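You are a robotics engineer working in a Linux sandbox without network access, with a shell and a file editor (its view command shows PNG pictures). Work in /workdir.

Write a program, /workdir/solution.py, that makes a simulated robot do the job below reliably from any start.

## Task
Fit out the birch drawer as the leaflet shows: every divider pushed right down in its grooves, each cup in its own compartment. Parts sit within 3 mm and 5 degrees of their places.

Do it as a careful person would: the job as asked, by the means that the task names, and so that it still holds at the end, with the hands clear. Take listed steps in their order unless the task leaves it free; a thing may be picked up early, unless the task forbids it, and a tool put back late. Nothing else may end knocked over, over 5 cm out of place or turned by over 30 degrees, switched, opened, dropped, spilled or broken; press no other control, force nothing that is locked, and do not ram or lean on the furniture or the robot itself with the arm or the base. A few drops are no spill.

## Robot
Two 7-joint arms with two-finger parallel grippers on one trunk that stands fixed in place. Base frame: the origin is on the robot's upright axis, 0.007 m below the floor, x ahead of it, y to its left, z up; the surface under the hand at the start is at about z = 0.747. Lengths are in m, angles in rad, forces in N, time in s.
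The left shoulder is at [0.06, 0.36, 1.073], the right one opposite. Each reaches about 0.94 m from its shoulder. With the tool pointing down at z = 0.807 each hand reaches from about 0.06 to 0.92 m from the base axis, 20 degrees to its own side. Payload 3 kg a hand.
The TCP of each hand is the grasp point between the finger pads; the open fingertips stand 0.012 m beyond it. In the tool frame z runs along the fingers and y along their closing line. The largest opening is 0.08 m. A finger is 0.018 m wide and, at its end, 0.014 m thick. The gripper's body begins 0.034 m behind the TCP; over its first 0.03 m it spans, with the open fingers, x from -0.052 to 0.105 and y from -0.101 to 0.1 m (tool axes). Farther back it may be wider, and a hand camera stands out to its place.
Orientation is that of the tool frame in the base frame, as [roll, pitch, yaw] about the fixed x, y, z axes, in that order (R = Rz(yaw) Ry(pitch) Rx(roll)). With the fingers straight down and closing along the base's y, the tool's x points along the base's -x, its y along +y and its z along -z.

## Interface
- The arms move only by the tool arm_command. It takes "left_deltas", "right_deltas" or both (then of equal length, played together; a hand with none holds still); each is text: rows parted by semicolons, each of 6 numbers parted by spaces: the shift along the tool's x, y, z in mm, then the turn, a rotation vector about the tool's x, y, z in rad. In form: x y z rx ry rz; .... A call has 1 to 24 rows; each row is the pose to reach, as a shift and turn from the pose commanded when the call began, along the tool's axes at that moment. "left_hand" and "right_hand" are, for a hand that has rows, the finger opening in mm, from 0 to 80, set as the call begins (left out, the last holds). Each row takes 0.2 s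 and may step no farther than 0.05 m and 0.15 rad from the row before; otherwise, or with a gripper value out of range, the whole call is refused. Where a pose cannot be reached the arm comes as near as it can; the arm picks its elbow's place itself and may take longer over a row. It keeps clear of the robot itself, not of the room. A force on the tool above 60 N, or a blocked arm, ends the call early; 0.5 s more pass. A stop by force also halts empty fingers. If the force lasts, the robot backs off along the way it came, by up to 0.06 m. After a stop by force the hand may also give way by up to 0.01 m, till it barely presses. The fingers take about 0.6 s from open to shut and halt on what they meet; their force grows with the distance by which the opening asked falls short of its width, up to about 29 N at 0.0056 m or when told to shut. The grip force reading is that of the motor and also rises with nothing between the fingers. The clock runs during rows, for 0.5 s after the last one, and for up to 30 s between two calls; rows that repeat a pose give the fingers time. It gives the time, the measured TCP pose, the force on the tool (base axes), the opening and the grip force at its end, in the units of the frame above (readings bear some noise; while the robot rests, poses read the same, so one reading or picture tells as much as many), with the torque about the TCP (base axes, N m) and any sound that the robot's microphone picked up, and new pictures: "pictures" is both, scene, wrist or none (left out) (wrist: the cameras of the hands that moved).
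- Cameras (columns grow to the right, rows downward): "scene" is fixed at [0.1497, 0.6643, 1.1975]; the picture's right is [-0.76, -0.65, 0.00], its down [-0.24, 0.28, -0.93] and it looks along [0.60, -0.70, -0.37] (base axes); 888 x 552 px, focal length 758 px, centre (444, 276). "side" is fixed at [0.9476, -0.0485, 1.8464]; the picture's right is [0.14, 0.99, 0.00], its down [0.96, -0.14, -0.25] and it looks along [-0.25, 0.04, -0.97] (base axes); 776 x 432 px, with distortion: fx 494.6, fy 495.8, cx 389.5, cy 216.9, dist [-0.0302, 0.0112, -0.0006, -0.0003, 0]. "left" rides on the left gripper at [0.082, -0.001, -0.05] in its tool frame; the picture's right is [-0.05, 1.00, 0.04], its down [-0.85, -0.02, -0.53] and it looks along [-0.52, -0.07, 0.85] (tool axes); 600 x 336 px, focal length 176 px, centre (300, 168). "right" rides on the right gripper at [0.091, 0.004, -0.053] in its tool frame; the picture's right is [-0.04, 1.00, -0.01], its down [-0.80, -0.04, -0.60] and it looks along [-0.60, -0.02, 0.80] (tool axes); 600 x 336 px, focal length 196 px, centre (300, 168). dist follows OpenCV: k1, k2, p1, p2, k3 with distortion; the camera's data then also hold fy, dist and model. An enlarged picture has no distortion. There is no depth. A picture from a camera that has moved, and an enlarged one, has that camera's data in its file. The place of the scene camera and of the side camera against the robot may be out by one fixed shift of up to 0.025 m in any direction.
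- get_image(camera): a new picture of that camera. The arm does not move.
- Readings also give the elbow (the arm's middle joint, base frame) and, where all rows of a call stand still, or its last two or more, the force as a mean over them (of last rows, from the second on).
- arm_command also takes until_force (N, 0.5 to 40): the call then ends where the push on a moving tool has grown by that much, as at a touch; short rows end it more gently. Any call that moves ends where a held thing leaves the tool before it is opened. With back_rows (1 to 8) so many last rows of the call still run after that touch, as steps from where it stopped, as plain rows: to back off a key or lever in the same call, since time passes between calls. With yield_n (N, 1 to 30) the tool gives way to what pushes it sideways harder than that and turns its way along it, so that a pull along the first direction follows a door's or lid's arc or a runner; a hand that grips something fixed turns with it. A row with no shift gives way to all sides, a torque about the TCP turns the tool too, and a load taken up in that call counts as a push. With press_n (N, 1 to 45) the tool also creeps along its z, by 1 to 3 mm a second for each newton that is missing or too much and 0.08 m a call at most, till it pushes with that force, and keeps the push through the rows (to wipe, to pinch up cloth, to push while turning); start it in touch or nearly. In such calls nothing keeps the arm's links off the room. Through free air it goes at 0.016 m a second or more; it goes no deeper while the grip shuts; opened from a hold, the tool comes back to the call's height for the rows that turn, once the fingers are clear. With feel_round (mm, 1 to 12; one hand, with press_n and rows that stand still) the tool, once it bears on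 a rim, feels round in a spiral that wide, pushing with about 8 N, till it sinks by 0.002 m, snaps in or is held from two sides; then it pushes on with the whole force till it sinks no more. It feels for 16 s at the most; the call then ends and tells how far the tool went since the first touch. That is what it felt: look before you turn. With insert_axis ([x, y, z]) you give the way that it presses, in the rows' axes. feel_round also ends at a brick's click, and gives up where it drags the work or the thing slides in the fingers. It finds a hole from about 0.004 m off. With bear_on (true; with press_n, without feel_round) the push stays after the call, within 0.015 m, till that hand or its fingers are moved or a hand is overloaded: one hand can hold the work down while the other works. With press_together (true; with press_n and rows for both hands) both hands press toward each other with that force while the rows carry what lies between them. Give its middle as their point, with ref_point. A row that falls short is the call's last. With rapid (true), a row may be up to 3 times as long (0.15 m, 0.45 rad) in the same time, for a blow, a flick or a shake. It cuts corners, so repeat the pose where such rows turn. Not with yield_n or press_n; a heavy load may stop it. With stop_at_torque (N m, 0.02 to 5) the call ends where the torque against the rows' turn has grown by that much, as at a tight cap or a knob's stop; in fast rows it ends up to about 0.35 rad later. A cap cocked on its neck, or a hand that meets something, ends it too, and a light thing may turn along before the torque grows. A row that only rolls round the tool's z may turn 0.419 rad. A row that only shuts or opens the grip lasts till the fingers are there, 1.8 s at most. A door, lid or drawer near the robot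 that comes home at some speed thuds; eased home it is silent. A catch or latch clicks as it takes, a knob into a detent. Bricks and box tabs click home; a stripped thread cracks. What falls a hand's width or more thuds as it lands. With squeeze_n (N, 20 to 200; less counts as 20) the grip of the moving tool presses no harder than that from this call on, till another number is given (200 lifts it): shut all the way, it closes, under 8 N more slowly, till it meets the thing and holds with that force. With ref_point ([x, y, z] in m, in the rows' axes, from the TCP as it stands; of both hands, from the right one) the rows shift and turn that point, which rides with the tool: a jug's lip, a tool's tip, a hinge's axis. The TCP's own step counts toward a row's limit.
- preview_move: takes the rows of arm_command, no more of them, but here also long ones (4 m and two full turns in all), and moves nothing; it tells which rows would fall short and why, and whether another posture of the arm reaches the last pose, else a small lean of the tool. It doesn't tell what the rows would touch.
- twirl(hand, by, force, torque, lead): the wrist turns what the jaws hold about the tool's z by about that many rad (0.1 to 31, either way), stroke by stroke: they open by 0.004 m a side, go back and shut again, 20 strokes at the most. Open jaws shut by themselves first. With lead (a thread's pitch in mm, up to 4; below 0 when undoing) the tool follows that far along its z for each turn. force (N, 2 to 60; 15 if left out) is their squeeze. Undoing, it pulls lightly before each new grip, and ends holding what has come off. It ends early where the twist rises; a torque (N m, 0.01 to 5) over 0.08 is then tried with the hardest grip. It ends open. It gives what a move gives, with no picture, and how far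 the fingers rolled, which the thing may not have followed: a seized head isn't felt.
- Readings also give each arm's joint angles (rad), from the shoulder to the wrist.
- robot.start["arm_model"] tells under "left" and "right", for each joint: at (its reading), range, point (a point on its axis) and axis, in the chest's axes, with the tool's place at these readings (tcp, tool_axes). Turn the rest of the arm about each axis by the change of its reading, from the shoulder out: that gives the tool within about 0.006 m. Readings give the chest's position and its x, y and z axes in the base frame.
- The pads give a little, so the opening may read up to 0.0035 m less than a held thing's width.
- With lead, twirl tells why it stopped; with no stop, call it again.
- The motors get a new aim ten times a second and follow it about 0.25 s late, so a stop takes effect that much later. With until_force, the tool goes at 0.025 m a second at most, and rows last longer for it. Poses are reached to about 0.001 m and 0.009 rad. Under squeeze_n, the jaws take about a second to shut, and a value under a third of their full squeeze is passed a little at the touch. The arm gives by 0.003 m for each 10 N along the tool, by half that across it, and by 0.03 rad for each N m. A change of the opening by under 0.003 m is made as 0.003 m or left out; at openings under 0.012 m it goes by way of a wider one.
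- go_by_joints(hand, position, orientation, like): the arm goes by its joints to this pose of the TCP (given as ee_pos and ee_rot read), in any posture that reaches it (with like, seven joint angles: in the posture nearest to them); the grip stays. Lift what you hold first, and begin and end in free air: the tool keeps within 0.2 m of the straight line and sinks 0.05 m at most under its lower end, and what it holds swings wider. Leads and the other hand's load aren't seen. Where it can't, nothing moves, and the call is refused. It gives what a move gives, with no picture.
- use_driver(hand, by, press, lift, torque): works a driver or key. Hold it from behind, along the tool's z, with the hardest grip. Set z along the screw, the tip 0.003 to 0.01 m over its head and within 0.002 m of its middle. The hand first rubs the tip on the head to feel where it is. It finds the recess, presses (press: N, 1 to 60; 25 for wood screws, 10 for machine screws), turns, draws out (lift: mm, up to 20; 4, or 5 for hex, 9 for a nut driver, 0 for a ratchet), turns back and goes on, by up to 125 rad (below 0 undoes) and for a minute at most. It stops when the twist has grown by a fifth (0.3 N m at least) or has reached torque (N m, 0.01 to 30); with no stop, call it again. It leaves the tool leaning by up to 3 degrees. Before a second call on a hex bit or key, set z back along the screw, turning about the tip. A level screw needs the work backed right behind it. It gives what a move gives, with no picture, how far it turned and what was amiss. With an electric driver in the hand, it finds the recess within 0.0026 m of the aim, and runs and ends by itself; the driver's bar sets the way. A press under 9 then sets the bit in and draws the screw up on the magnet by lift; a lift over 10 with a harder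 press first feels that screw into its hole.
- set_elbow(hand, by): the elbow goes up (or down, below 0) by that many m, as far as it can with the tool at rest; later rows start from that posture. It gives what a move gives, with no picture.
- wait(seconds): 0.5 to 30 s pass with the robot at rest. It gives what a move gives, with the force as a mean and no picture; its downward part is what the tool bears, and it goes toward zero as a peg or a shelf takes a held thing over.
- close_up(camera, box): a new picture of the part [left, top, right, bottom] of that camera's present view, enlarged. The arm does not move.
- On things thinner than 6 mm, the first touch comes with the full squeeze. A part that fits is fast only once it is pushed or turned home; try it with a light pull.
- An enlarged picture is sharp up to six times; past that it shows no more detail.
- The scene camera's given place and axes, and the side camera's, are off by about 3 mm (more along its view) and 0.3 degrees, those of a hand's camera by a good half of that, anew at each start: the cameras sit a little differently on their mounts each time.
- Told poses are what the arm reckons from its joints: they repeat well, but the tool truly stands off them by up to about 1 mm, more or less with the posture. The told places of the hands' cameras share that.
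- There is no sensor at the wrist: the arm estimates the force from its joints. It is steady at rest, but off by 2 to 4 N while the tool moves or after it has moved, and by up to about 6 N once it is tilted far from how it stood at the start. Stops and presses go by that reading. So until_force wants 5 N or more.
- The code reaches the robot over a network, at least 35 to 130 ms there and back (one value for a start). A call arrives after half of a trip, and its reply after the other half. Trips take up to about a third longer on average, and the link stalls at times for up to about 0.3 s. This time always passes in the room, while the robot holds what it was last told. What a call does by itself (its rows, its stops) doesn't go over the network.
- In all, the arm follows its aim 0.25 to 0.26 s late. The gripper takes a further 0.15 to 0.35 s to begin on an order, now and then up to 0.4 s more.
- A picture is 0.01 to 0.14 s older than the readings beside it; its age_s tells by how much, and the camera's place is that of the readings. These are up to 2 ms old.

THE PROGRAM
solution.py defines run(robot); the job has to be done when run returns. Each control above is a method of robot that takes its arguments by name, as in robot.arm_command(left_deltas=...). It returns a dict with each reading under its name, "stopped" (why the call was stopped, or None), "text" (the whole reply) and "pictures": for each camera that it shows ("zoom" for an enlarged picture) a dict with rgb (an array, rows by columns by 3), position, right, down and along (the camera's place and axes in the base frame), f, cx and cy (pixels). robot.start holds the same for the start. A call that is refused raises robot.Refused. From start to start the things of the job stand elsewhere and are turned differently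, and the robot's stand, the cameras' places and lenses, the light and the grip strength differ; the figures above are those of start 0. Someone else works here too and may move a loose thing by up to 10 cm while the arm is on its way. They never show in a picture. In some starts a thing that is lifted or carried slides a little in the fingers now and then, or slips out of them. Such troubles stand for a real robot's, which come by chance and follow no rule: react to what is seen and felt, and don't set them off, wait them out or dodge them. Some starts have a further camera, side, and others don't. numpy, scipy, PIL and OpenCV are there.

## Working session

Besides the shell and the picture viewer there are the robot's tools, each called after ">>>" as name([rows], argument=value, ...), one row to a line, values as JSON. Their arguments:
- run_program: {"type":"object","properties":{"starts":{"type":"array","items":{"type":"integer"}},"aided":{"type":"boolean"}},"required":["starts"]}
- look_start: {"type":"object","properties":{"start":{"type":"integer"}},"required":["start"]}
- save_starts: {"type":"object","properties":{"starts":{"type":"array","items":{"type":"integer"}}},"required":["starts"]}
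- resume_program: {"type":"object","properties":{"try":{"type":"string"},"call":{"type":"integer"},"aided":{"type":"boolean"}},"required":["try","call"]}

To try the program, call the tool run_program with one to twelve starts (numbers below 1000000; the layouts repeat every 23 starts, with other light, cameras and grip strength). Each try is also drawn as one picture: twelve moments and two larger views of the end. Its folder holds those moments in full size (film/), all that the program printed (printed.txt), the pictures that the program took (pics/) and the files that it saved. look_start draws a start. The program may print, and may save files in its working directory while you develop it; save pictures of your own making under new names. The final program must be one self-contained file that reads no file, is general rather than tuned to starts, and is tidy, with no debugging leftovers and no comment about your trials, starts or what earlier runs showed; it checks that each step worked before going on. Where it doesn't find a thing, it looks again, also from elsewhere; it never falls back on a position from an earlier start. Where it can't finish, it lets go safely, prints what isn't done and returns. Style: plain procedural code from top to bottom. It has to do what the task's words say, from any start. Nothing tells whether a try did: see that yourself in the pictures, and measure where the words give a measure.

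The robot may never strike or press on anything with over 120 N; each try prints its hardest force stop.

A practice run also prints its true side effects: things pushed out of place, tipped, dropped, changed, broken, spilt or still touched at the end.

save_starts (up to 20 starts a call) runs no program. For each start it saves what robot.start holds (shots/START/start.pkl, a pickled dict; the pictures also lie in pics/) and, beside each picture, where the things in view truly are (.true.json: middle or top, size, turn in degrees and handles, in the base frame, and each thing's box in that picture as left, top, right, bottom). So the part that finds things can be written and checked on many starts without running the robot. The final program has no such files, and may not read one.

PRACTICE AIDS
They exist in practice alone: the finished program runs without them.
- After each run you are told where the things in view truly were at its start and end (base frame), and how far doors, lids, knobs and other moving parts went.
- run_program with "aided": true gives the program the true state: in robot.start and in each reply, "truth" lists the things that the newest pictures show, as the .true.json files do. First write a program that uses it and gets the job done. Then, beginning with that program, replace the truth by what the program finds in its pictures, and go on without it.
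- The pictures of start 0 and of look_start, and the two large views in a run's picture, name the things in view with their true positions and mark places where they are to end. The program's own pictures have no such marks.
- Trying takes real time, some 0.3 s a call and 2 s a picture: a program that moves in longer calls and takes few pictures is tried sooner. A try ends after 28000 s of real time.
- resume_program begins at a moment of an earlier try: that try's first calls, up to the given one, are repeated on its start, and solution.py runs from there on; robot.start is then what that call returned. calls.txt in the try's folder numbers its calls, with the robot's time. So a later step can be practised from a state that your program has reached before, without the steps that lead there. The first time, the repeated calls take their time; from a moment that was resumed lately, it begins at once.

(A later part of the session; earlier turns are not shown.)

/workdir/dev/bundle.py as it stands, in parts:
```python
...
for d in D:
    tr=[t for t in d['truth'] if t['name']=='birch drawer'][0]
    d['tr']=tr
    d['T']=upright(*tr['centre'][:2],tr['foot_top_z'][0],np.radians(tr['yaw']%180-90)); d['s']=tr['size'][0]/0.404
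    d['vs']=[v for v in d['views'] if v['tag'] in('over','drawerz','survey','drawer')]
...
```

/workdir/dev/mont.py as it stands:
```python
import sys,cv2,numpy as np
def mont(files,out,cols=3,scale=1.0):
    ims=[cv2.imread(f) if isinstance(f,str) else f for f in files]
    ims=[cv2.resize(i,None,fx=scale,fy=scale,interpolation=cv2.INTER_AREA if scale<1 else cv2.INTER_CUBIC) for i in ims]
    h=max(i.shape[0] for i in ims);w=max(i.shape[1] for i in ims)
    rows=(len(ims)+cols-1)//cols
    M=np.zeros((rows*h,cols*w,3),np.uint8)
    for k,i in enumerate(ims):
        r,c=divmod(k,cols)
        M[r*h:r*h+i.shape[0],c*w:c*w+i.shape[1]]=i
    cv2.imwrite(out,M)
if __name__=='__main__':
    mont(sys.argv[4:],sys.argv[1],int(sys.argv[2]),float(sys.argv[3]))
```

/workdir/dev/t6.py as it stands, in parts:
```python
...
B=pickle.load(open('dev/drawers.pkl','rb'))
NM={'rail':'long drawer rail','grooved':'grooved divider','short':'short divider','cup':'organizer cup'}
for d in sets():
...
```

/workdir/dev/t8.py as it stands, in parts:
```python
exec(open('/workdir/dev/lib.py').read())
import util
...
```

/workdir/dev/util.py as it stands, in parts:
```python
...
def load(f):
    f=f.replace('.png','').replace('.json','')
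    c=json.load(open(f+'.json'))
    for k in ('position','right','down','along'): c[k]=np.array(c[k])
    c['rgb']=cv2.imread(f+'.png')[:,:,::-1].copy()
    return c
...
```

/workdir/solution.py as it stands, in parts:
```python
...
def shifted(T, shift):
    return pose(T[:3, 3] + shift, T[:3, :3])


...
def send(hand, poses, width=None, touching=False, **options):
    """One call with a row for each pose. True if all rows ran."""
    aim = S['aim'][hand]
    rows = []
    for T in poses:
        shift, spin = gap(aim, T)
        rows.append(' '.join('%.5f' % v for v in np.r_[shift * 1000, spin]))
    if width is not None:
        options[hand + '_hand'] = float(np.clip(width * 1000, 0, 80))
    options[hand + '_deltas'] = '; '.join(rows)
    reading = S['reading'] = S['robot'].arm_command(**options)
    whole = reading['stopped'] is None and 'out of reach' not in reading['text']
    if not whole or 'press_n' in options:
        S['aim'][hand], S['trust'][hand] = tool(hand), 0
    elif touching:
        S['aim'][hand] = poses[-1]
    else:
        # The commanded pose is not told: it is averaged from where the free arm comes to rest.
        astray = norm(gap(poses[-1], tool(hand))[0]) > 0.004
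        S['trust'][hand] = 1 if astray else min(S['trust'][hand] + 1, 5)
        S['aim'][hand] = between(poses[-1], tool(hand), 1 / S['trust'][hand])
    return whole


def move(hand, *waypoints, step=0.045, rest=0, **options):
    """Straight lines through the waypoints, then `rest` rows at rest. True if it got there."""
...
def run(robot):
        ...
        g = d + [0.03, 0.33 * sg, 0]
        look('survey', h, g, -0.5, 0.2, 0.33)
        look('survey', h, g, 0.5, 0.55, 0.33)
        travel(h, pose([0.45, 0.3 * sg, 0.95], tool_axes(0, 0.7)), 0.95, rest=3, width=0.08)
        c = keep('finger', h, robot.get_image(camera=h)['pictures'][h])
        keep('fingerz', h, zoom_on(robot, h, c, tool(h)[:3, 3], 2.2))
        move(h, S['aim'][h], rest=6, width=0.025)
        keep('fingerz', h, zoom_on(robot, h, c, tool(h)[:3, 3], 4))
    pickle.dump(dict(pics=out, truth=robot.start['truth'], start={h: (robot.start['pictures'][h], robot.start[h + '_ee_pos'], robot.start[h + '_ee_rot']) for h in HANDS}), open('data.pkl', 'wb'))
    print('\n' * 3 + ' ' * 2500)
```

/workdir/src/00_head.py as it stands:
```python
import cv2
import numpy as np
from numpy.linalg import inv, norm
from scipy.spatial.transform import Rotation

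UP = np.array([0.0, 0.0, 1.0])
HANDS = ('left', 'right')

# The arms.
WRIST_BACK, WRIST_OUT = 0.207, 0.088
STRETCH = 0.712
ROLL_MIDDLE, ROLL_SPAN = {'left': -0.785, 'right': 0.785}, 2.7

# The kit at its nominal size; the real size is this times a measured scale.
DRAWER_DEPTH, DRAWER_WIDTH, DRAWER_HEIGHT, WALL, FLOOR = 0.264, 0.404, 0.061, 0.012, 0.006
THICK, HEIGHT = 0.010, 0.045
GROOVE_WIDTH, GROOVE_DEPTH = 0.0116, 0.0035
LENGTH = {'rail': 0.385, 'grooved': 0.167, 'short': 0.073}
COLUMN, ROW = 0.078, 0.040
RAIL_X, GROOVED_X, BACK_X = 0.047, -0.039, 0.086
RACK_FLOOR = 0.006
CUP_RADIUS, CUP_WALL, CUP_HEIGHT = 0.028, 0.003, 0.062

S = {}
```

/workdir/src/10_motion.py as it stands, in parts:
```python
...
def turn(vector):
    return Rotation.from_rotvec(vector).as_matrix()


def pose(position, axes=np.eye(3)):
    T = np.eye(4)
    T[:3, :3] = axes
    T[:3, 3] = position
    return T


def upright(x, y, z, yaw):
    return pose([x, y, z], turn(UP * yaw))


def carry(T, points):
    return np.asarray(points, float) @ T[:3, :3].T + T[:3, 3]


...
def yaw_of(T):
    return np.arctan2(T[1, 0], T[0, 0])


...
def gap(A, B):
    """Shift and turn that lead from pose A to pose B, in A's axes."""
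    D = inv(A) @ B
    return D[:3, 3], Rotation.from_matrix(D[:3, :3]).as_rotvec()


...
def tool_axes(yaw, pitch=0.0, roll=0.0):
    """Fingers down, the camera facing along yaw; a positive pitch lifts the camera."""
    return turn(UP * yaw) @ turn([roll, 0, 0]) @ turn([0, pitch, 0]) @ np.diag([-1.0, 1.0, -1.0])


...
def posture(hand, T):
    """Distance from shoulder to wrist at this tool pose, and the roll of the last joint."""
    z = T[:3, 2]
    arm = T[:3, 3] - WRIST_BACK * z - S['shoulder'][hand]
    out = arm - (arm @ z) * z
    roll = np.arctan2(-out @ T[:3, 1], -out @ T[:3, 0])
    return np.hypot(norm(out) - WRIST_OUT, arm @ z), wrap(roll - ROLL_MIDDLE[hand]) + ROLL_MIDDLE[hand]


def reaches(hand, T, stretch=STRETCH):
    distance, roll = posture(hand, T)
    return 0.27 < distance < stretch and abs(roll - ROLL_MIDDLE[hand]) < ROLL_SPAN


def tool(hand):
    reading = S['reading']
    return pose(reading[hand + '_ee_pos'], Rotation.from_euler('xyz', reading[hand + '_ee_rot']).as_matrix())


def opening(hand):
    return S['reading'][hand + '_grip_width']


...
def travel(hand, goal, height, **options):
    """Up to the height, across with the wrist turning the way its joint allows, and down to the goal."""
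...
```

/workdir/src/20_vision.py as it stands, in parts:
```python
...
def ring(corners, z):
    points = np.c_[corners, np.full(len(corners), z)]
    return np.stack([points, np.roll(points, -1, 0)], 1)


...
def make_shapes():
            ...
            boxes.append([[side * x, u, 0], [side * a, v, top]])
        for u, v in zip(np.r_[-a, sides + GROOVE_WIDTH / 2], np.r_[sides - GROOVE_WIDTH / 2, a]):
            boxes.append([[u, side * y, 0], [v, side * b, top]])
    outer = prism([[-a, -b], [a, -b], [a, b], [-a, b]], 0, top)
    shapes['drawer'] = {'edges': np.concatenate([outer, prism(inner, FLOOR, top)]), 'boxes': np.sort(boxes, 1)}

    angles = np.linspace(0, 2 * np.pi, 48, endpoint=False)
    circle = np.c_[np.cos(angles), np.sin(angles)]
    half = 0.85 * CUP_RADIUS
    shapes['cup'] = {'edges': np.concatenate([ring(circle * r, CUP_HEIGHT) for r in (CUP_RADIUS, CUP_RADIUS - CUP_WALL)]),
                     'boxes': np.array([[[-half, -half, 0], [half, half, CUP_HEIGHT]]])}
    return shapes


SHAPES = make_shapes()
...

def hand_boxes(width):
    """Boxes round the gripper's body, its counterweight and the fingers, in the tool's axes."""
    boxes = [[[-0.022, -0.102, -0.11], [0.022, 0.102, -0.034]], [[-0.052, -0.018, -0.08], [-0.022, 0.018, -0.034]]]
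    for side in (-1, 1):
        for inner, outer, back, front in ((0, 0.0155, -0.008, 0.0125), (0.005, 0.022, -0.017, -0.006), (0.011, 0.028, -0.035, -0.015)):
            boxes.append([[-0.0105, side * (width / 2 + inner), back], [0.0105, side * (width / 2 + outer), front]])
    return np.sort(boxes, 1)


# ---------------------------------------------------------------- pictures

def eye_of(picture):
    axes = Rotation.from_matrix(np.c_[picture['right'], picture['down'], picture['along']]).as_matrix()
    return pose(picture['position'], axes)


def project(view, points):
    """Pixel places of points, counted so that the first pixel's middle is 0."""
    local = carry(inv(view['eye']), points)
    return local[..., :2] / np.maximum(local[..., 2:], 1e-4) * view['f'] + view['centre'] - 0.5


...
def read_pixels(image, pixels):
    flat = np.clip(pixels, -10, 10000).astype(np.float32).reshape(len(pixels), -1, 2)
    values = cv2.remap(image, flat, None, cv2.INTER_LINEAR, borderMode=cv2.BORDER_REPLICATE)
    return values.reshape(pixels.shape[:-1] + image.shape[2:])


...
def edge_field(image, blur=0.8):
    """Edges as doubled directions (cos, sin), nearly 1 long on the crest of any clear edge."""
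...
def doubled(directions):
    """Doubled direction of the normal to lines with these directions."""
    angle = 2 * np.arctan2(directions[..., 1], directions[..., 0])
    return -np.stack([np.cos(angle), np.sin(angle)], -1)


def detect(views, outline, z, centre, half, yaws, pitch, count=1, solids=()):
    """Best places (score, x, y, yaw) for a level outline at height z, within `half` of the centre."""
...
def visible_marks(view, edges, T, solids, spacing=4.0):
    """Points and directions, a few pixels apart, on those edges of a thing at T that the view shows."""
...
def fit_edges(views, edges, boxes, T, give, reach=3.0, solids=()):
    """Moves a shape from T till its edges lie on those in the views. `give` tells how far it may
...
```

```bash
cd /workdir && python3 - <<'E'
import re
p='src/20_vision.py'; s=open(p).read()
s=s.replace("""    half = 0.85 * CUP_RADIUS
    shapes['cup'] = {'edges': np.concatenate([ring(circle * r, CUP_HEIGHT) for r in (CUP_RADIUS, CUP_RADIUS - CUP_WALL)]),
                     'boxes': np.array([[[-half, -half, 0], [half, half, CUP_HEIGHT]]])}
""","""    shapes['cup'] = {'edges': np.concatenate([ring(circle * r, CUP_HEIGHT) for r in (CUP_RADIUS, CUP_RADIUS - CUP_WALL)]),
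                     'boxes': np.array([[[-u, -v, 0], [u, v, CUP_HEIGHT]] for u, v in circle[2:11:2] * CUP_RADIUS])}
""")
s+='''

def best_shift(views, edges, boxes, T, shifts, solids=()):
    """The score and the pose, among T shifted along its own axes, whose edges lie best on those in the views."""
    total, count = np.zeros(len(shifts)), 1e-9
    for view in views:
        points, directions = visible_marks(view, edges, T, list(solids) + [(T, boxes)], spacing=8.0)
        if len(points):
            tangents = project(view, carry(T, points + 1e-4 * directions)) - project(view, carry(T, points))
            field = read_pixels(view['field'], project(view, carry(T, points + shifts[:, None])))
            total, count = total + (field * doubled(tangents)).sum((1, 2)), count + len(points)
    return total.max() / count, T @ pose(shifts[total.argmax()])


def lattice(halves, step):
    axes = [np.arange(-round(half / step), round(half / step) + 1) * step for half in halves]
    return np.stack(np.meshgrid(*axes), -1).reshape(-1, 3)
'''
open(p,'w').write(s)
E
cat > src/30_look.py <<'E'


# ---------------------------------------------------------------- looking

def other(hand):
    return HANDS[hand == 'left']


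def side_of(hand):
    return 1 if hand == 'left' else -1


def park(hand):
    goal = pose([0.40, 0.40 * side_of(hand), 1.02], tool_axes(0))
    if norm(gap(S['aim'][hand], goal)[0]) > 0.02:
        travel(hand, goal, goal[2, 3])


def snap(hand, points=None, most=4.0):
    """A view from a hand's camera, enlarged as far as the points, if any, allow."""
    camera = S['camera'][hand]
    size, zoom = camera['size'], 1.0
    if points is not None:
        pixels = np.clip(project(dict(camera, eye=tool(hand) @ camera['mount']), points), 0, size)
        low, high = pixels.min(0), pixels.max(0)
        zoom = min(most, *(size / (high - low + 1)))
    if zoom < 1.1:
        picture = S['robot'].get_image(camera=hand)['pictures'][hand]
    else:
        corner = np.clip((low + high - size / zoom) / 2, 0, size - size / zoom)
        picture = S['robot'].close_up(camera=hand, box=np.r_[corner, corner + size / zoom].tolist())['pictures']['zoom']
    T = eye_of(picture) @ inv(camera['told'])
    image = picture['rgb'].astype(np.float32)
    return {'image': image, 'smooth': cv2.GaussianBlur(image, (0, 0), 0.6), 'field': edge_field(image),
            'f': picture['f'], 'centre': np.array([picture['cx'], picture['cy']]),
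            'eye': T @ camera['mount'], 'tool': T, 'blinds': [(T, hand_boxes(opening(hand)))]}


def look(hand, target, yaw, tilt, distance):
    """Aims the camera at the target, facing along yaw, as near to that tilt from plumb as the arm allows."""
    park(other(hand))
    for lean in np.arange(tilt, 1.0, 0.05):
        axes = tool_axes(yaw, 0.44 - lean)
        eye = target + distance * turn(UP * yaw) @ [-np.sin(lean), 0, np.cos(lean)]
        goal = pose(eye - axes @ S['camera'][hand]['mount'][:3, 3], axes)
        if reaches(hand, goal, 0.70):
            return travel(hand, goal, S['table'] + 0.18, rest=3)
    return False


def calibrate(hand):
    """Finds how the camera truly sits on the hand, from the edges of the fingers."""
    travel(hand, pose([0.45, 0.3 * side_of(hand), 0.97], tool_axes(0, 0.7)), 0.97, rest=3, width=0.08)
    view = snap(hand, tool(hand)[None, :3, 3], 2.2)
    edges = np.array([[[9, 2, 9.54], [9, 13, 9.54]], [[9, 9.4, -4], [9, 9.4, 8.5]], [[9, 14.29, -4], [9, 14.29, 8.5]],
                      [[-9, 1, -5.48], [-9, 5.5, -5.48]], [[-7, 8.46, -5.48], [7, 8.46, -5.48]]]) / 1000 + [0, opening(hand) / 2, 0]
    edges, boxes = np.concatenate([edges, edges * [1, -1, 1]]), np.zeros((0, 2, 3))
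    view['blinds'] = []
    T = best_shift([view], edges, boxes, view['tool'], lattice([0.005] * 3, 0.0004))[1]
    T, _, share = fit_edges([view], edges, boxes, T, [0.002] * 3 + [0.0023] * 3 + [0], reach=2.0)
    if share > 0.4:
        S['camera'][hand]['mount'] = inv(T) @ view['eye']
    return share


def shape(kind, scale=None):
    return [SHAPES[kind][part] * (scale or S['scale']) for part in ('edges', 'boxes')]


def outline(kind, scale=None):
    edges = shape(kind, scale)[0]
    return edges[(edges[..., 2] > edges[..., 2].max() - 1e-6).all(1)]


def corners(kind, T, margin=0.0):
    boxes = shape(kind)[1]
    low, high = boxes[:, 0].min(0) - [margin, margin, 0], boxes[:, 1].max(0) + [margin, margin, 0]
    return carry(T, np.stack(np.meshgrid(*zip(low, high)), -1).reshape(-1, 3))


def find_drawer():
    """Finds the drawer, and with it the table's height and the scale of the kit."""
    for hand, y in (('left', 0.0), ('right', -0.1), ('left', 0.25), ('right', -0.3)):
        look(hand, [0.66, y, S['table'] + DRAWER_HEIGHT], -0.3 * side_of(hand), 0.3, 0.42)
        wide = snap(hand)
        yaws = np.radians(np.arange(-36, 37, 2))
        score, x, y, yaw, scale = max(
            detect([wide], outline('drawer', s), S['table'] + DRAWER_HEIGHT * s, (0.64, y), (0.2, 0.35), yaws, 0.004)[0] + (s,)
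            for s in np.arange(0.88, 1.13, 0.02))
        if score < 0.35:
            continue
        T, growth, _ = fit_edges([wide], *shape('drawer', scale), upright(x, y, S['table'], yaw), [0.01, 0.01, 0, 0, 0, 0.05, 0.03])
        S['scale'] = scale = scale * growth
        views = []
        for viewer in (hand, other(hand)):
            look(viewer, carry(T, UP * DRAWER_HEIGHT), -1.2 * side_of(viewer), 0.5, 0.33)
            views.append(snap(viewer, corners('drawer', T)))
        # One view leaves the distance open: the others pick it along that view's rays.
        eye, trials = wide['eye'][:3, 3], []
        for k in np.arange(0.92, 1.08, 0.004):
            placed = pose(eye + (T[:3, 3] - eye) * k, T[:3, :3])
            trials.append(best_shift(views, *shape('drawer', scale * k), placed, lattice([0.002, 0.002, 0], 0.001)) + (scale * k,))
        _, T, scale = max(trials, key=lambda trial: trial[0])
        T, growth, share = fit_edges(views + [wide], *shape('drawer', scale), T, [0.01, 0.01, 0.01, 0, 0, 0.05, 0.03])
        if share > 0.3:
            S.update(drawer={'kind': 'drawer', 'T': T}, scale=scale * growth, table=T[2, 3])
            return share
    raise Stuck('the drawer was not found')
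E
cat > src/40_plan.py <<'E'


# ---------------------------------------------------------------- planning

def hand_points(width):
    """Points all over the parts of the hand that could meet something."""
    boxes = [[[-0.017, -0.1, -0.034], [0.017, 0.1, -0.034]], [[-0.028, -0.102, -0.06], [0.028, 0.102, -0.06]],
             [[-0.052, -0.015, -0.08], [-0.032, 0.015, -0.044]], [[0.075, -0.018, -0.075], [0.108, 0.018, -0.045]]]
    points = []
    for low, high in np.concatenate([boxes, finger_boxes(width)]):
        axes = [np.linspace(a, b, int(np.ceil((b - a) / 0.011)) + 1) for a, b in zip(low, high)]
        points.append(np.stack(np.meshgrid(*axes), -1).reshape(-1, 3))
    return np.concatenate(points)


def clearance(points, things):
    """How far the points keep from the table and from the things."""
    least = points[:, 2].min() - S['table']
    points = points[points[:, 2] < S['table'] + 0.1]
    for T, boxes in map(solid, things if len(points) else []):
        local = carry(inv(T), points)[:, None]
        least = min(least, np.maximum(boxes[:, 0] - local, local - boxes[:, 1]).max(2).min())
    return least


def others(thing):
    return [S['drawer']] + [each for each in S['things'] if each is not thing]


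def grips(kind):
    """Ways to take a standing thing, best first: the cost, the tool in the thing's axes as the fingers shut,
    and the tool in these axes once the thing hangs free between the pads."""
    scale, found = S['scale'], []
    if kind == 'cup':
        at = [(CUP_RADIUS - CUP_WALL / 2) * scale, 0, CUP_HEIGHT * scale - 0.001]
        for angle in np.radians(np.arange(0, 360, 15)):
            for yaw in (-np.pi / 2, np.pi / 2):
                for pitch in np.arange(-0.7, 0.71, 0.1):
                    grip = upright(0, 0, 0, angle) @ pose(at, tool_axes(yaw, pitch))
                    found.append((4 * abs(pitch), grip, grip))
        return sorted(found, key=lambda grip: grip[0])
    offsets = {'rail': [0, 0.022, 0.058, 0.078, 0.098], 'grooved': [0.02, 0.058], 'short': [0, 0.012]}[kind]
    for offset in sorted({sign * offset for offset in offsets for sign in (-1, 1)}):
        for pitch in np.arange(-0.6, 0.61, 0.1):
            for roll in np.arange(-0.5, 0.51, 0.05):
                for depth in (0.010, 0.004):
                    for yaw in (0, np.pi):
                        at = [offset * scale * np.cos(yaw), 0, HEIGHT * scale - depth]
                        cost = 20 * abs(offset + 0.002) + 4 * abs(pitch) + 20 * abs(roll) + 100 * (0.010 - depth)
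                        found.append((cost, pose(at, tool_axes(yaw, pitch, roll)), pose(at, tool_axes(yaw, pitch))))
    return sorted(found, key=lambda grip: grip[0])


def alike(kind, T):
    """The poses in which a thing looks the same as at T."""
    return [T @ upright(0, 0, 0, angle) for angle in np.radians(np.arange(0, 360, 15 if kind == 'cup' else 180))]


def strain(hand, T):
    """A cost for a stretched arm or a wound-up wrist."""
    distance, roll = posture(hand, T)
    return 30 * max(distance - 0.68, 0) + 0.2 * abs(roll) + 2 * max(abs(roll - ROLL_MIDDLE[hand]) - 2.3, 0)


def plans(thing, goals, hands=HANDS):
    """The cheapest way to bring the thing to one of the goals: cost, hand, grip, hold and the thing's pose there."""
    kind, around = thing['kind'], others(thing)
    taking, leaving = hand_points(OPEN[kind]), hand_points(RELEASE[kind])
    ends = [T for goal in goals for T in alike(kind, goal)]
    best = None
    for cost, grip, hold in grips(kind):
        if best and cost >= best[0]:
            break
        start = thing['T'] @ grip
        able = [hand for hand in hands if reaches(hand, start)]
        if not able or clearance(carry(start, taking), around) < 0.003:
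            continue
        options = [(cost + strain(hand, start) / 2 + strain(hand, T @ hold), hand, grip, hold, T)
                   for hand in able for T in ends if reaches(hand, T @ hold, STRETCH - 0.007)]
        for option in sorted(options, key=lambda option: option[0]):
            if best and option[0] >= best[0]:
                break
            if clearance(carry(option[4] @ hold, leaving), around) > 0.003:
                best = option
    return best


def leaflet():
    """The leaflet's steps: name, kind and place in the drawer's axes."""
    steps = [('rail', 'rail', RAIL_X, 0, np.pi / 2)]
    steps += [('grooved divider', 'grooved', GROOVED_X, COLUMN * k, 0) for k in (1.5, 0.5, -0.5, -1.5)]
    steps += [('back divider', 'short', BACK_X, COLUMN * k, 0) for k in (1.5, 0.5, -0.5)]
    steps += [('cross divider', 'short', GROOVED_X + ROW * row, COLUMN * k, np.pi / 2) for row, k in ((0, 2), (1, 1), (-1, -1), (0, -2))]
    steps += [(name, 'cup', BACK_X, COLUMN * k, 0) for name, k in (('white cup', 2), ('blue cup', 1), ('red cup', 0))]
    return [(name, kind, upright(*np.array([x, y, FLOOR]) * S['scale'], yaw)) for name, kind, x, y, yaw in steps]
E
python3 - <<'E'
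p='/workdir/src/20_vision.py'; s=open(p).read()
a=s.index('def hand_boxes'); b=s.index('# ---------------------------------------------------------------- pictures')
s=s[:a]+'''def finger_boxes(width):
    parts = ((0, 0.0145, -0.007, 0.0105), (0.005, 0.021, -0.017, -0.008), (0.011, 0.027, -0.035, -0.017))
    return np.sort([[[-0.0095, side * (width / 2 + inner), back], [0.0095, side * (width / 2 + outer), front]]
                    for side in (-1, 1) for inner, outer, back, front in parts], 1)


def hand_boxes(width):
    """Boxes round all that the hand hides from its camera, in the tool's axes."""
    body = [[[-0.022, -0.102, -0.11], [0.022, 0.102, -0.034]], [[-0.052, -0.018, -0.08], [-0.022, 0.018, -0.034]]]
    return np.concatenate([body, finger_boxes(width) + [[-0.001], [0.001]]])


'''+s[b:]
open(p,'w').write(s)
p='/workdir/src/00_head.py'; s=open(p).read()
s=s.replace("S = {}\n","""# Finger openings for taking a thing and for letting it go.
OPEN = {'rail': 0.04, 'grooved': 0.026, 'short': 0.024, 'cup': 0.022}
RELEASE = {'rail': 0.024, 'grooved': 0.022, 'short': 0.02, 'cup': 0.016}

S = {}


class Stuck(Exception):
    \"\"\"The job cannot go on.\"\"\"

""")
open(p,'w').write(s)
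E
cat > dev/t9.py <<'E'
exec(open('/workdir/dev/lib.py').read())
import json
KIND={'long drawer rail':'rail','grooved divider':'grooved','short divider':'short','birch drawer':'drawer'}
def world(i):
    seen={}
    for f in glob.glob(f'/workdir/shots/{i}/pics/*.true.json'):
        for t in json.load(open(f))['things']: seen[(t['name'],tuple(t['centre']))]=t
    S['things']=[]
    for t in seen.values():
        k=KIND.get(t['name'],'cup' if 'organizer cup' in t['name'] else None)
        if not k: continue
        T=upright(*t['centre'][:2],t['foot_top_z'][0],np.radians(t['yaw']))
        if k=='drawer':
            S.update(drawer=dict(kind=k,T=upright(*T[:3,3],np.radians(t['yaw']%180-90))),scale=t['size'][0]/0.404,table=T[2,3])
        else: S['things'].append(dict(kind=k,T=T,name=t['name'].replace('organizer ','')))
    for t in S['things']:
        if t['kind']=='cup': t['T']=upright(*t['T'][:3,3],yaw_of(S['drawer']['T']))
S['shoulder']={'left':np.array([.06,.36,1.073]),'right':np.array([.06,-.36,1.073])}
def desc(p):
    if p is None: return 'NONE'
    c,h,g,ho,T=p
    roll=np.degrees(norm(gap(g,ho)[1])); pitch=np.degrees(np.arcsin(ho[2,0]))
    return '%s%.1f(%d,%d,%d)'%(h[0],c,g[0,3]*1000,round(pitch),round(roll)) if c>1.3 else h[0]
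if __name__=='__main__':
  for i in range(12):
    world(i); line=str(i); t0=time.time()
    for name,kind,P in leaflet():
        goal=S['drawer']['T']@P
        c=[t for t in S['things'] if t['kind']==kind and 'place' not in t and (kind!='cup' or t['name']==name)]
        c=sorted(c,key=lambda t:min(norm(t['T'][:3,3]-S['shoulder'][h]) for h in HANDS))[0]
        line+=' '+desc(plans(c,[goal])); c['T']=goal; c['place']=P
    print(line,'%.0fs'%(time.time()-t0))
E
python3 dev/t9.py
```

```text
0 NONE l l l l l r2.1(11,-6,0) r r1.3(11,0,0) r r r NONE NONE r 9s
1 NONE l l l l r3.0(12,23,0) r r r r r r r2.7(-20,-29,0) r r 5s
2 l10.7(98,-6,20) l l l l r r r r r r r r r r 3s
3 l6.7(94,-6,9) l l l l r1.4(11,-11,0) r r r r r r r1.5(-6,-11,0) r r 4s
4 r1.6(-22,-6,0) l l l2.3(58,-6,0) NONE r r r r r r r r r r 6s
5 r5.6(-91,-11,6) l l l l1.9(54,-6,0) r2.1(11,-6,0) r r r r r r NONE r r 9s
6 l4.5(98,-11,3) l l l l l r r r r r r r1.6(-6,-17,0) r r1.7(-6,-17,0) 3s
7 NONE l l l l r2.1(11,-6,0) r r r r r r r1.5(-6,-11,0) l NONE 6s
8 NONE l l l l l r r r r r r r4.2(-7,34,0) r1.3(0,-17,0) r 4s
9 NONE l l l l r1.6(12,-11,0) r r r r r r r1.6(-7,-17,0) r NONE 4s
10 NONE l l l l l r r r r r r r1.9(-6,-17,0) r r 4s
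11 NONE l l l l l l2.5(-12,-17,0) r r4.4(-12,-17,3) r1.5(12,-6,0) r r NONE r2.8(0,-29,0) r1.3(0,-17,0) 6s
```

```bash
cd /workdir && cat > dev/t10.py <<'E'
__name__='x'
exec(open('/workdir/dev/t9.py').read())
P=hand_points(0.035)
for i in range(12):
    world(i); s=S['scale']
    r=[t for t in S['things'] if t['kind']=='rail'][0]
    D=S['drawer']['T']; L=inv(D)@r['T']
    print(i,'s %.2f'%s,'rail',r['T'][:2,3],'yaw %.0f'%np.degrees(yaw_of(r['T'])),'in drawer: gap %.0f y %.0f yaw %.0f'%((L[0,3]-0.132*s)*1000,L[1,3]*1000,np.degrees(yaw_of(L))%180))
    for h in HANDS:
        line='   '+h[0]
        for off in (-.17,-.1,-.05,0,.05,.1,.17):
            best=None
            for roll in sorted(np.arange(-1.0,1.01,0.025),key=abs):
                for pitch in np.arange(-0.8,0.81,0.1):
                    for yaw in (0,np.pi):
                        G=r['T']@pose([off*s*np.sign(r['T'][1,0]),0,HEIGHT*s-0.002],tool_axes(yaw,pitch,roll))
                        if reaches(h,G,0.716):
                            c=clearance(carry(G,P),others(r))
                            if best is None or c>best[0]: best=(c,pitch,roll)
                if best: break
            line+=' | %d: '%(off*100)+('r%d p%d c%d'%(abs(np.degrees(best[2])),np.degrees(best[1]),best[0]*1000) if best else '-')
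        print(line)
E
python3 dev/t10.py
```

```text
0 s 0.93 rail [0.849 0.003] yaw 94 in drawer: gap 44 y -17 yaw 92
   l | -17: - | -10: - | -5: r27 p28 c-4 | 0: r11 p45 c-5 | 5: r2 p45 c-2 | 10: r0 p28 c0 | 17: r0 p-5 c0
   r | -17: r7 p-34 c3 | -10: r10 p-28 c0 | -5: r12 p-28 c-1 | 0: r18 p-28 c-4 | 5: r28 p-28 c-4 | 10: - | 17: -
1 s 1.08 rail [ 0.9   -0.136] yaw 90 in drawer: gap 73 y -14 yaw 101
   l | -17: - | -10: - | -5: - | 0: - | 5: - | 10: - | 17: r41 p22 c-6
   r | -17: r12 p-5 c1 | -10: r15 p-22 c-5 | -5: r17 p-17 c-6 | 0: r21 p-22 c-3 | 5: r30 p-17 c-5 | 10: - | 17: -
2 s 1.00 rail [0.873 0.006] yaw 88 in drawer: gap 110 y 45 yaw 89
   l | -17: - | -10: - | -5: - | 0: r30 p34 c-5 | 5: r20 p28 c0 | 10: r15 p17 c5 | 17: r11 p28 c16
   r | -17: r5 p-34 c4 | -10: r11 p-28 c3 | -5: r18 p-40 c-1 | 0: r31 p-28 c-5 | 5: - | 10: - | 17: -
3 s 0.96 rail [0.86  0.047] yaw 93 in drawer: gap 64 y 106 yaw 94
   l | -17: - | -10: - | -5: r22 p34 c-5 | 0: r12 p28 c-2 | 5: r5 p34 c0 | 10: r1 p34 c12 | 17: r0 p11 c27
   r | -17: r12 p-11 c0 | -10: r18 p-17 c-2 | -5: r25 p-28 c-3 | 0: - | 5: - | 10: - | 17: -
4 s 1.00 rail [ 0.856 -0.26 ] yaw 81 in drawer: gap 58 y -26 yaw 85
   l | -17: - | -10: - | -5: - | 0: - | 5: - | 10: - | 17: -
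   r | -17: r0 p0 c4 | -10: r0 p22 c5 | -5: r0 p-5 c8 | 0: r0 p-5 c12 | 5: r0 p-22 c12 | 10: r1 p-45 c-2 | 17: r12 p-40 c-1
5 s 0.94 rail [ 0.871 -0.131] yaw 88 in drawer: gap 49 y -9 yaw 93
   l | -17: - | -10: - | -5: - | 0: - | 5: - | 10: - | 17: r27 p28 c-5
   r | -17: r1 p-17 c12 | -10: r4 p-22 c7 | -5: r5 p-22 c5 | 0: r8 p-28 c1 | 5: r14 p-22 c-1 | 10: r21 p-34 c-4 | 17: -
6 s 1.00 rail [ 0.84  -0.038] yaw 100 in drawer: gap 87 y -73 yaw 97
   l | -17: - | -10: - | -5: - | 0: r10 p45 c-4 | 5: r0 p34 c6 | 10: r0 p-11 c17 | 17: r0 p0 c20
   r | -17: r8 p5 c25 | -10: r8 p0 c6 | -5: r10 p-5 c2 | 0: r11 p-22 c-2 | 5: r15 p-17 c-3 | 10: r21 p-28 c-4 | 17: r40 p-28 c-5
7 s 0.96 rail [ 0.88 -0.02] yaw 84 in drawer: gap 100 y -72 yaw 74
   l | -17: - | -10: - | -5: - | 0: - | 5: r32 p17 c-5 | 10: r27 p28 c11 | 17: r21 p5 c23
   r | -17: r0 p34 c4 | -10: r5 p-40 c-2 | -5: r14 p-28 c-1 | 0: r25 p-34 c-3 | 5: - | 10: - | 17: -
8 s 1.07 rail [ 0.887 -0.006] yaw 79 in drawer: gap 79 y 27 yaw 87
   l | -17: - | -10: - | -5: - | 0: - | 5: r40 p17 c-5 | 10: r34 p0 c-4 | 17: r31 p11 c-5
   r | -17: r0 p-11 c17 | -10: r0 p-45 c0 | -5: r11 p-45 c-5 | 0: - | 5: - | 10: - | 17: -
9 s 1.04 rail [ 0.878 -0.012] yaw 94 in drawer: gap 75 y 43 yaw 94
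   l | -17: - | -10: - | -5: - | 0: r40 p28 c-5 | 5: r20 p28 c-4 | 10: r10 p40 c-4 | 17: r2 p45 c17
   r | -17: r14 p-11 c-4 | -10: r18 p-17 c-3 | -5: r22 p-22 c-5 | 0: r31 p-22 c-5 | 5: - | 10: - | 17: -
10 s 1.01 rail [0.874 0.018] yaw 95 in drawer: gap 91 y 58 yaw 100
   l | -17: - | -10: - | -5: - | 0: r25 p28 c-5 | 5: r12 p40 c-3 | 10: r5 p34 c0 | 17: r0 p45 c19
   r | -17: r18 p-22 c11 | -10: r22 p-17 c0 | -5: r30 p-28 c-4 | 0: - | 5: - | 10: - | 17: -
11 s 1.06 rail [0.913 0.08 ] yaw 77 in drawer: gap 60 y 75 yaw 83
   l | -17: - | -10: - | -5: - | 0: r42 p5 c-6 | 5: r40 p5 c-5 | 10: r40 p-5 c-5 | 17: r47 p-5 c0
   r | -17: r1 p-45 c-2 | -10: r28 p-34 c-5 | -5: - | 0: - | 5: - | 10: - | 17: -
```

```bash
cd /workdir && cat > src/80_setup.py <<'E'


def set_up(robot):
    start = robot.start
    chest = pose(start['chest position'], np.array(start['chest axes']).T)
    S.clear()
    S.update(robot=robot, reading=start, shoulder={}, aim={}, trust={}, camera={}, things=[], table=TABLE)
    for hand in HANDS:
        picture = start['pictures'][hand]
        mount = inv(tool(hand)) @ eye_of(picture)
        S['camera'][hand] = {'told': mount, 'mount': mount, 'f': picture['f'], 'size': np.array(picture['rgb'].shape[1::-1], float),
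                             'centre': np.array([picture['cx'], picture['cy']])}
        S['shoulder'][hand] = carry(chest, start['arm_model'][hand]['point'][0])
        S['aim'][hand], S['trust'][hand] = tool(hand), 2
E
sed -i 's/^# The kit at its nominal/# About how high the work lies; the true height is measured.\nTABLE = 0.747\n\n# The kit at its nominal/' src/00_head.py
cat > dev/debug.py <<'E'


# ---- development hooks
import pickle, time, traceback
np.set_printoptions(precision=2, suppress=True, linewidth=200)
DBG = {'views': [], 'calls': 0, 'truth': {}, 'notes': []}
class Spy:
    def __init__(self, robot): self.r = robot; self.start = robot.start
    def __getattr__(self, name):
        f = getattr(self.r, name)
        if name == 'Refused': return f
        def call(**kw):
            r = f(**kw); DBG['calls'] += 1
            t = r.get('text', '')
            if name in ('arm_command', 'wait', 'go_by_joints'):
                extra = [l for l in t.split('\n') if l.strip() and not l.startswith(('time_s', 'left_', 'right_', 'chest'))]
                if r.get('stopped') or len(' '.join(extra)) > DBG.get('plain', 0): log('REPLY', r.get('stopped'), ' | '.join(extra)[:300])
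            if 'truth' in r: DBG['last_truth'] = r['truth']
            return r
        return call
def log(*a): print('[%d]' % DBG['calls'], *a, flush=True)
_snap = snap
def snap(hand, *a, **k):
    v = _snap(hand, *a, **k)
    DBG['views'].append(dict({key: v[key] for key in ('f', 'centre', 'eye', 'tool', 'blinds')}, png=cv2.imencode('.png', v['image'].astype(np.uint8))[1], hand=hand, call=DBG['calls'],
                             by=traceback.extract_stack()[-2].name, width=opening(hand), truth=DBG.get('last_truth'),
                             state=pickle.loads(pickle.dumps({key: S[key] for key in S if key not in ('robot', 'reading')}))))
    return v
KIND = {'long drawer rail': 'rail', 'grooved divider': 'grooved', 'short divider': 'short'}
def things_from_truth(truth):
    out = []
    for t in truth:
        k = KIND.get(t['name'], 'cup' if 'organizer cup' in t['name'] else None)
        if k:
            z = S['table'] + (0 if k == 'cup' else RACK_FLOOR * S['scale'])
            out.append(dict(kind=k, name=t['name'].replace('organizer ', ''), T=upright(*t['centre'][:2], z, yaw_of(S['drawer']['T']) if k == 'cup' else np.radians(t['yaw']))))
    return out
def dump():
    pickle.dump(dict(views=DBG['views'], notes=DBG['notes'], truth=S['robot'].start.get('truth'), state={key: S[key] for key in S if key not in ('robot', 'reading')}), open('data.pkl', 'wb'))
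def scene_zoom(P, k, name):
    c = S['robot'].start['pictures']['scene']
    u, v = project(dict(eye=eye_of(c), f=c['f'], centre=np.array([c['cx'], c['cy']])), np.array(P))
    H, W = c['rgb'].shape[:2]; w, h = W / k, H / k
    l = min(max(u - w / 2, 0), W - w); t = min(max(v - h / 2, 0), H - h)
    cv2.imwrite(name + '.png', S['robot'].close_up(camera='scene', box=[l, t, l + w, t + h])['pictures']['zoom']['rgb'][:, :, ::-1])
def mm(A, B):
    a, b = gap(A, B); return np.r_[a, b] * 1000
E
cat > dev/probe2.py <<'E'

def run(robot):
    set_up(Spy(robot))
    try:
        for h in HANDS:
            log('calib', h, calibrate(h), mm(S['camera'][h]['told'], S['camera'][h]['mount']))
        log('drawer', find_drawer(), S['drawer']['T'][:3, 3] * 1000, S['scale'] * 404)
        log([t for t in robot.start['truth'] if t['name'] == 'birch drawer'])
        S['things'] = things_from_truth(robot.start['truth'])
        r = [t for t in S['things'] if t['kind'] == 'rail'][0]; s = S['scale']
        want = 0.165 if s < 0.99 or s > 1.03 else 0.098
        P = hand_points(0.035); best = None
        for h in HANDS:
            for off in (-want, want):
                for roll in np.arange(-0.5, 0.51, 0.025):
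                    for pitch in np.arange(-0.6, 0.61, 0.1):
                        for yaw in (0, np.pi):
                            c = 5 * abs(roll) + abs(pitch)
                            G = r['T'] @ pose([off * s, 0, HEIGHT * s - 0.007], tool_axes(yaw, pitch, roll))
                            if (best is None or c < best[0]) and reaches(h, G, 0.714) and clearance(carry(G, P), others(r)) > 0.002:
                                best = (c, h, G, r['T'] @ pose([off * s, 0, HEIGHT * s - 0.007], tool_axes(yaw, pitch)), off, roll, pitch)
        c, h, G, G0, off, roll, pitch = best
        log(h, off, roll, pitch, posture(h, G))
        park(other(h))
        travel(h, shifted(G, UP * 0.08), S['table'] + 0.16, width=0.035, rest=2)
        snap(h)
        move(h, shifted(G, UP * 0.03))
        move(h, G, until_force=8)
        log('at', mm(G, tool(h)), S['reading'][h + '_force'])
        scene_zoom(r['T'][:3, 3] + UP * .07, 2, 's0')
        move(h, G, rest=4, width=0, touching=True)
        log('shut', opening(h), mm(G, tool(h)), S['reading'][h + '_force'], S['reading'][h + '_torque'], S['reading'][h + '_grip_force'])
        snap(h)
        for dz in (0.004, 0.01, 0.02, 0.04, 0.09):
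            move(h, shifted(G, UP * dz), until_force=25, touching=True)
            log('lift', dz, opening(h), mm(shifted(G, UP * dz), tool(h)), S['reading'][h + '_force'], S['reading'][h + '_torque'])
        scene_zoom(r['T'][:3, 3] + UP * .07, 2, 's1'); log([t for t in DBG['last_truth'] if 'rail' in t['name']])
        move(h, shifted(G0, [-0.12, 0, 0.1]))
        snap(h)
        for k in range(3):
            S['reading'] = S['robot'].wait(seconds=10)
            scene_zoom(r['T'][:3, 3] + [-.1, 0, .1], 2, 's%d' % (2 + k)); log([t for t in DBG['last_truth'] if 'rail' in t['name']], opening(h), S['reading'][h + '_force'], S['reading'][h + '_torque'])
        snap(h)
    finally:
        dump()
        print(' ' * 2500)
E
cat src/*.py dev/debug.py dev/probe2.py > solution.py
```

```text
(no output)
```

>>> run_program(starts=[0,2,8], aided=true)

```text
start 0: the program ran to its end; ended at 79 s after 34 calls; force stops 0; side effects: org rail is still touched; picture: runs/008_start0/film.png
truly, at the start (base frame, m): birch drawer middle [0.682, 0.014, 0.775], turned -88.0 degrees; long drawer rail middle [0.849, 0.003, 0.773], turned 94.0 degrees; grooved divider middle [0.729, 0.385, 0.773], turned -169.0 degrees; grooved divider middle [0.737, 0.344, 0.773], turned -169.0 degrees; grooved divider middle [0.745, 0.303, 0.773], turned -169.0 degrees; grooved divider middle [0.753, 0.262, 0.773], turned -169.0 degrees; short divider middle [0.554, -0.254, 0.773], turned -101.0 degrees; short divider middle [0.592, -0.261, 0.773], turned -101.0 degrees; short divider middle [0.63, -0.269, 0.773], turned -101.0 degrees; short divider middle [0.668, -0.276, 0.773], turned -101.0 degrees; short divider middle [0.707, -0.284, 0.773], turned -101.0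 degrees; short divider middle [0.745, -0.291, 0.773], turned -101.0 degrees; short divider middle [0.783, -0.298, 0.773], turned -101.0 degrees; white organizer cup middle [0.654, -0.386, 0.776], turned -106.0 degrees; blue organizer cup middle [0.944, -0.441, 0.776], turned -52.0 degrees; red organizer cup middle [0.798, -0.437, 0.776], turned -105.0 degrees
truly, at the end (base frame, m): birch drawer middle [0.682, 0.014, 0.775], turned -88.0 degrees; long drawer rail middle [0.729, 0.003, 0.873], turned 94.0 degrees; grooved divider middle [0.729, 0.385, 0.773], turned -169.0 degrees; grooved divider middle [0.737, 0.344, 0.773], turned -169.0 degrees; grooved divider middle [0.745, 0.303, 0.773], turned -169.0 degrees; grooved divider middle [0.753, 0.262, 0.773], turned -169.0 degrees; short divider middle [0.554, -0.254, 0.773], turned -101.0 degrees; short divider middle [0.592, -0.261, 0.773], turned -101.0 degrees; short divider middle [0.63, -0.269, 0.773], turned -101.0 degrees; short divider middle [0.668, -0.276, 0.773], turned -101.0 degrees; short divider middle [0.707, -0.284, 0.773], turned -101.0 degrees; short divider middle [0.745, -0.291, 0.773], turned -101.0 degrees; short divider middle [0.783, -0.298, 0.773], turned -101.0 degrees; white organizer cup middle [0.654, -0.386, 0.776], turned -106.0 degrees; blue organizer cup middle [0.944, -0.441, 0.776], turned -52.0 degrees; red organizer cup middle [0.798, -0.437, 0.776], turned -105.0 degrees

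start 2: the program ran to its end; ended at 78 s after 34 calls; force stops 0; side effects: org rail is still touched; picture: runs/008_start2/film.png
truly, at the start (base frame, m): birch drawer middle [0.63, -0.035, 0.775], turned -91.0 degrees; long drawer rail middle [0.873, 0.006, 0.773], turned 88.0 degrees; grooved divider middle [0.705, 0.36, 0.773], turned 155.0 degrees; grooved divider middle [0.686, 0.319, 0.773], turned 155.0 degrees; grooved divider middle [0.668, 0.278, 0.773], turned -25.0 degrees; grooved divider middle [0.649, 0.237, 0.773], turned -25.0 degrees; short divider middle [0.551, -0.33, 0.773], turned -94.0 degrees; short divider middle [0.593, -0.333, 0.773], turned -94.0 degrees; short divider middle [0.634, -0.34, 0.773], turned -94.0 degrees; short divider middle [0.677, -0.338, 0.773], turned -94.0 degrees; short divider middle [0.719, -0.34, 0.773], turned -94.0 degrees; short divider middle [0.761, -0.337, 0.773], turned -94.0 degrees; short divider middle [0.803, -0.346, 0.773], turned -94.0 degrees; white organizer cup middle [0.648, -0.429, 0.775], turned -104.0 degrees; blue organizer cup middle [0.731, -0.498, 0.775], turned 107.0 degrees; red organizer cup middle [0.862, -0.449, 0.775], turned -101.0 degrees
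truly, at the end (base frame, m): birch drawer middle [0.63, -0.035, 0.775], turned -91.0 degrees; long drawer rail middle [0.754, 0.005, 0.873], turned 88.0 degrees; grooved divider middle [0.705, 0.36, 0.773], turned 155.0 degrees; grooved divider middle [0.686, 0.319, 0.773], turned 155.0 degrees; grooved divider middle [0.668, 0.278, 0.773], turned -25.0 degrees; grooved divider middle [0.649, 0.237, 0.773], turned -25.0 degrees; short divider middle [0.551, -0.33, 0.773], turned -94.0 degrees; short divider middle [0.593, -0.333, 0.773], turned -94.0 degrees; short divider middle [0.634, -0.34, 0.773], turned -94.0 degrees; short divider middle [0.677, -0.338, 0.773], turned -94.0 degrees; short divider middle [0.719, -0.34, 0.773], turned -94.0 degrees; short divider middle [0.761, -0.337, 0.773], turned -94.0 degrees; short divider middle [0.803, -0.346, 0.773], turned -94.0 degrees; white organizer cup middle [0.648, -0.429, 0.775], turned -104.0 degrees; blue organizer cup middle [0.731, -0.498, 0.775], turned 107.0 degrees; red organizer cup middle [0.862, -0.449, 0.775], turned -101.0 degrees

start 8: the program ran to its end; ended at 83 s after 35 calls; force stops 0; side effects: org rail is still touched; picture: runs/008_start8/film.png
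truly, at the start (base frame, m): birch drawer middle [0.666, -0.002, 0.774], turned -98.0 degrees; long drawer rail middle [0.887, -0.006, 0.772], turned 79.0 degrees; grooved divider middle [0.833, 0.423, 0.772], turned 163.0 degrees; grooved divider middle [0.819, 0.377, 0.772], turned 163.0 degrees; grooved divider middle [0.804, 0.331, 0.772], turned 163.0 degrees; grooved divider middle [0.79, 0.285, 0.772], turned 163.0 degrees; short divider middle [0.568, -0.271, 0.772], turned -99.0 degrees; short divider middle [0.612, -0.277, 0.772], turned -99.0 degrees; short divider middle [0.657, -0.284, 0.772], turned -99.0 degrees; short divider middle [0.699, -0.298, 0.772], turned -99.0 degrees; short divider middle [0.745, -0.297, 0.772], turned -99.0 degrees; short divider middle [0.788, -0.314, 0.772], turned -97.0 degrees; short divider middle [0.834, -0.314, 0.772], turned -97.0 degrees; white organizer cup middle [0.942, -0.386, 0.774], turned -118.0 degrees; blue organizer cup middle [0.732, -0.391, 0.774], turned -128.0 degrees; red organizer cup middle [0.567, -0.411, 0.774], turned 6.0 degrees
truly, at the end (base frame, m): birch drawer middle [0.666, -0.002, 0.774], turned -98.0 degrees; long drawer rail middle [0.767, -0.007, 0.868], turned 79.0 degrees; grooved divider middle [0.833, 0.423, 0.772], turned 163.0 degrees; grooved divider middle [0.819, 0.377, 0.772], turned 163.0 degrees; grooved divider middle [0.804, 0.331, 0.772], turned 163.0 degrees; grooved divider middle [0.79, 0.285, 0.772], turned 163.0 degrees; short divider middle [0.568, -0.271, 0.772], turned -99.0 degrees; short divider middle [0.612, -0.277, 0.772], turned -99.0 degrees; short divider middle [0.657, -0.284, 0.772], turned -99.0 degrees; short divider middle [0.699, -0.298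, 0.772], turned -99.0 degrees; short divider middle [0.745, -0.297, 0.772], turned -99.0 degrees; short divider middle [0.788, -0.314, 0.772], turned -97.0 degrees; short divider middle [0.834, -0.314, 0.772], turned -97.0 degrees; white organizer cup middle [0.942, -0.386, 0.774], turned -118.0 degrees; blue organizer cup middle [0.732, -0.391, 0.774], turned -128.0 degrees; red organizer cup middle [0.567, -0.411, 0.774], turned 6.0 degrees
```

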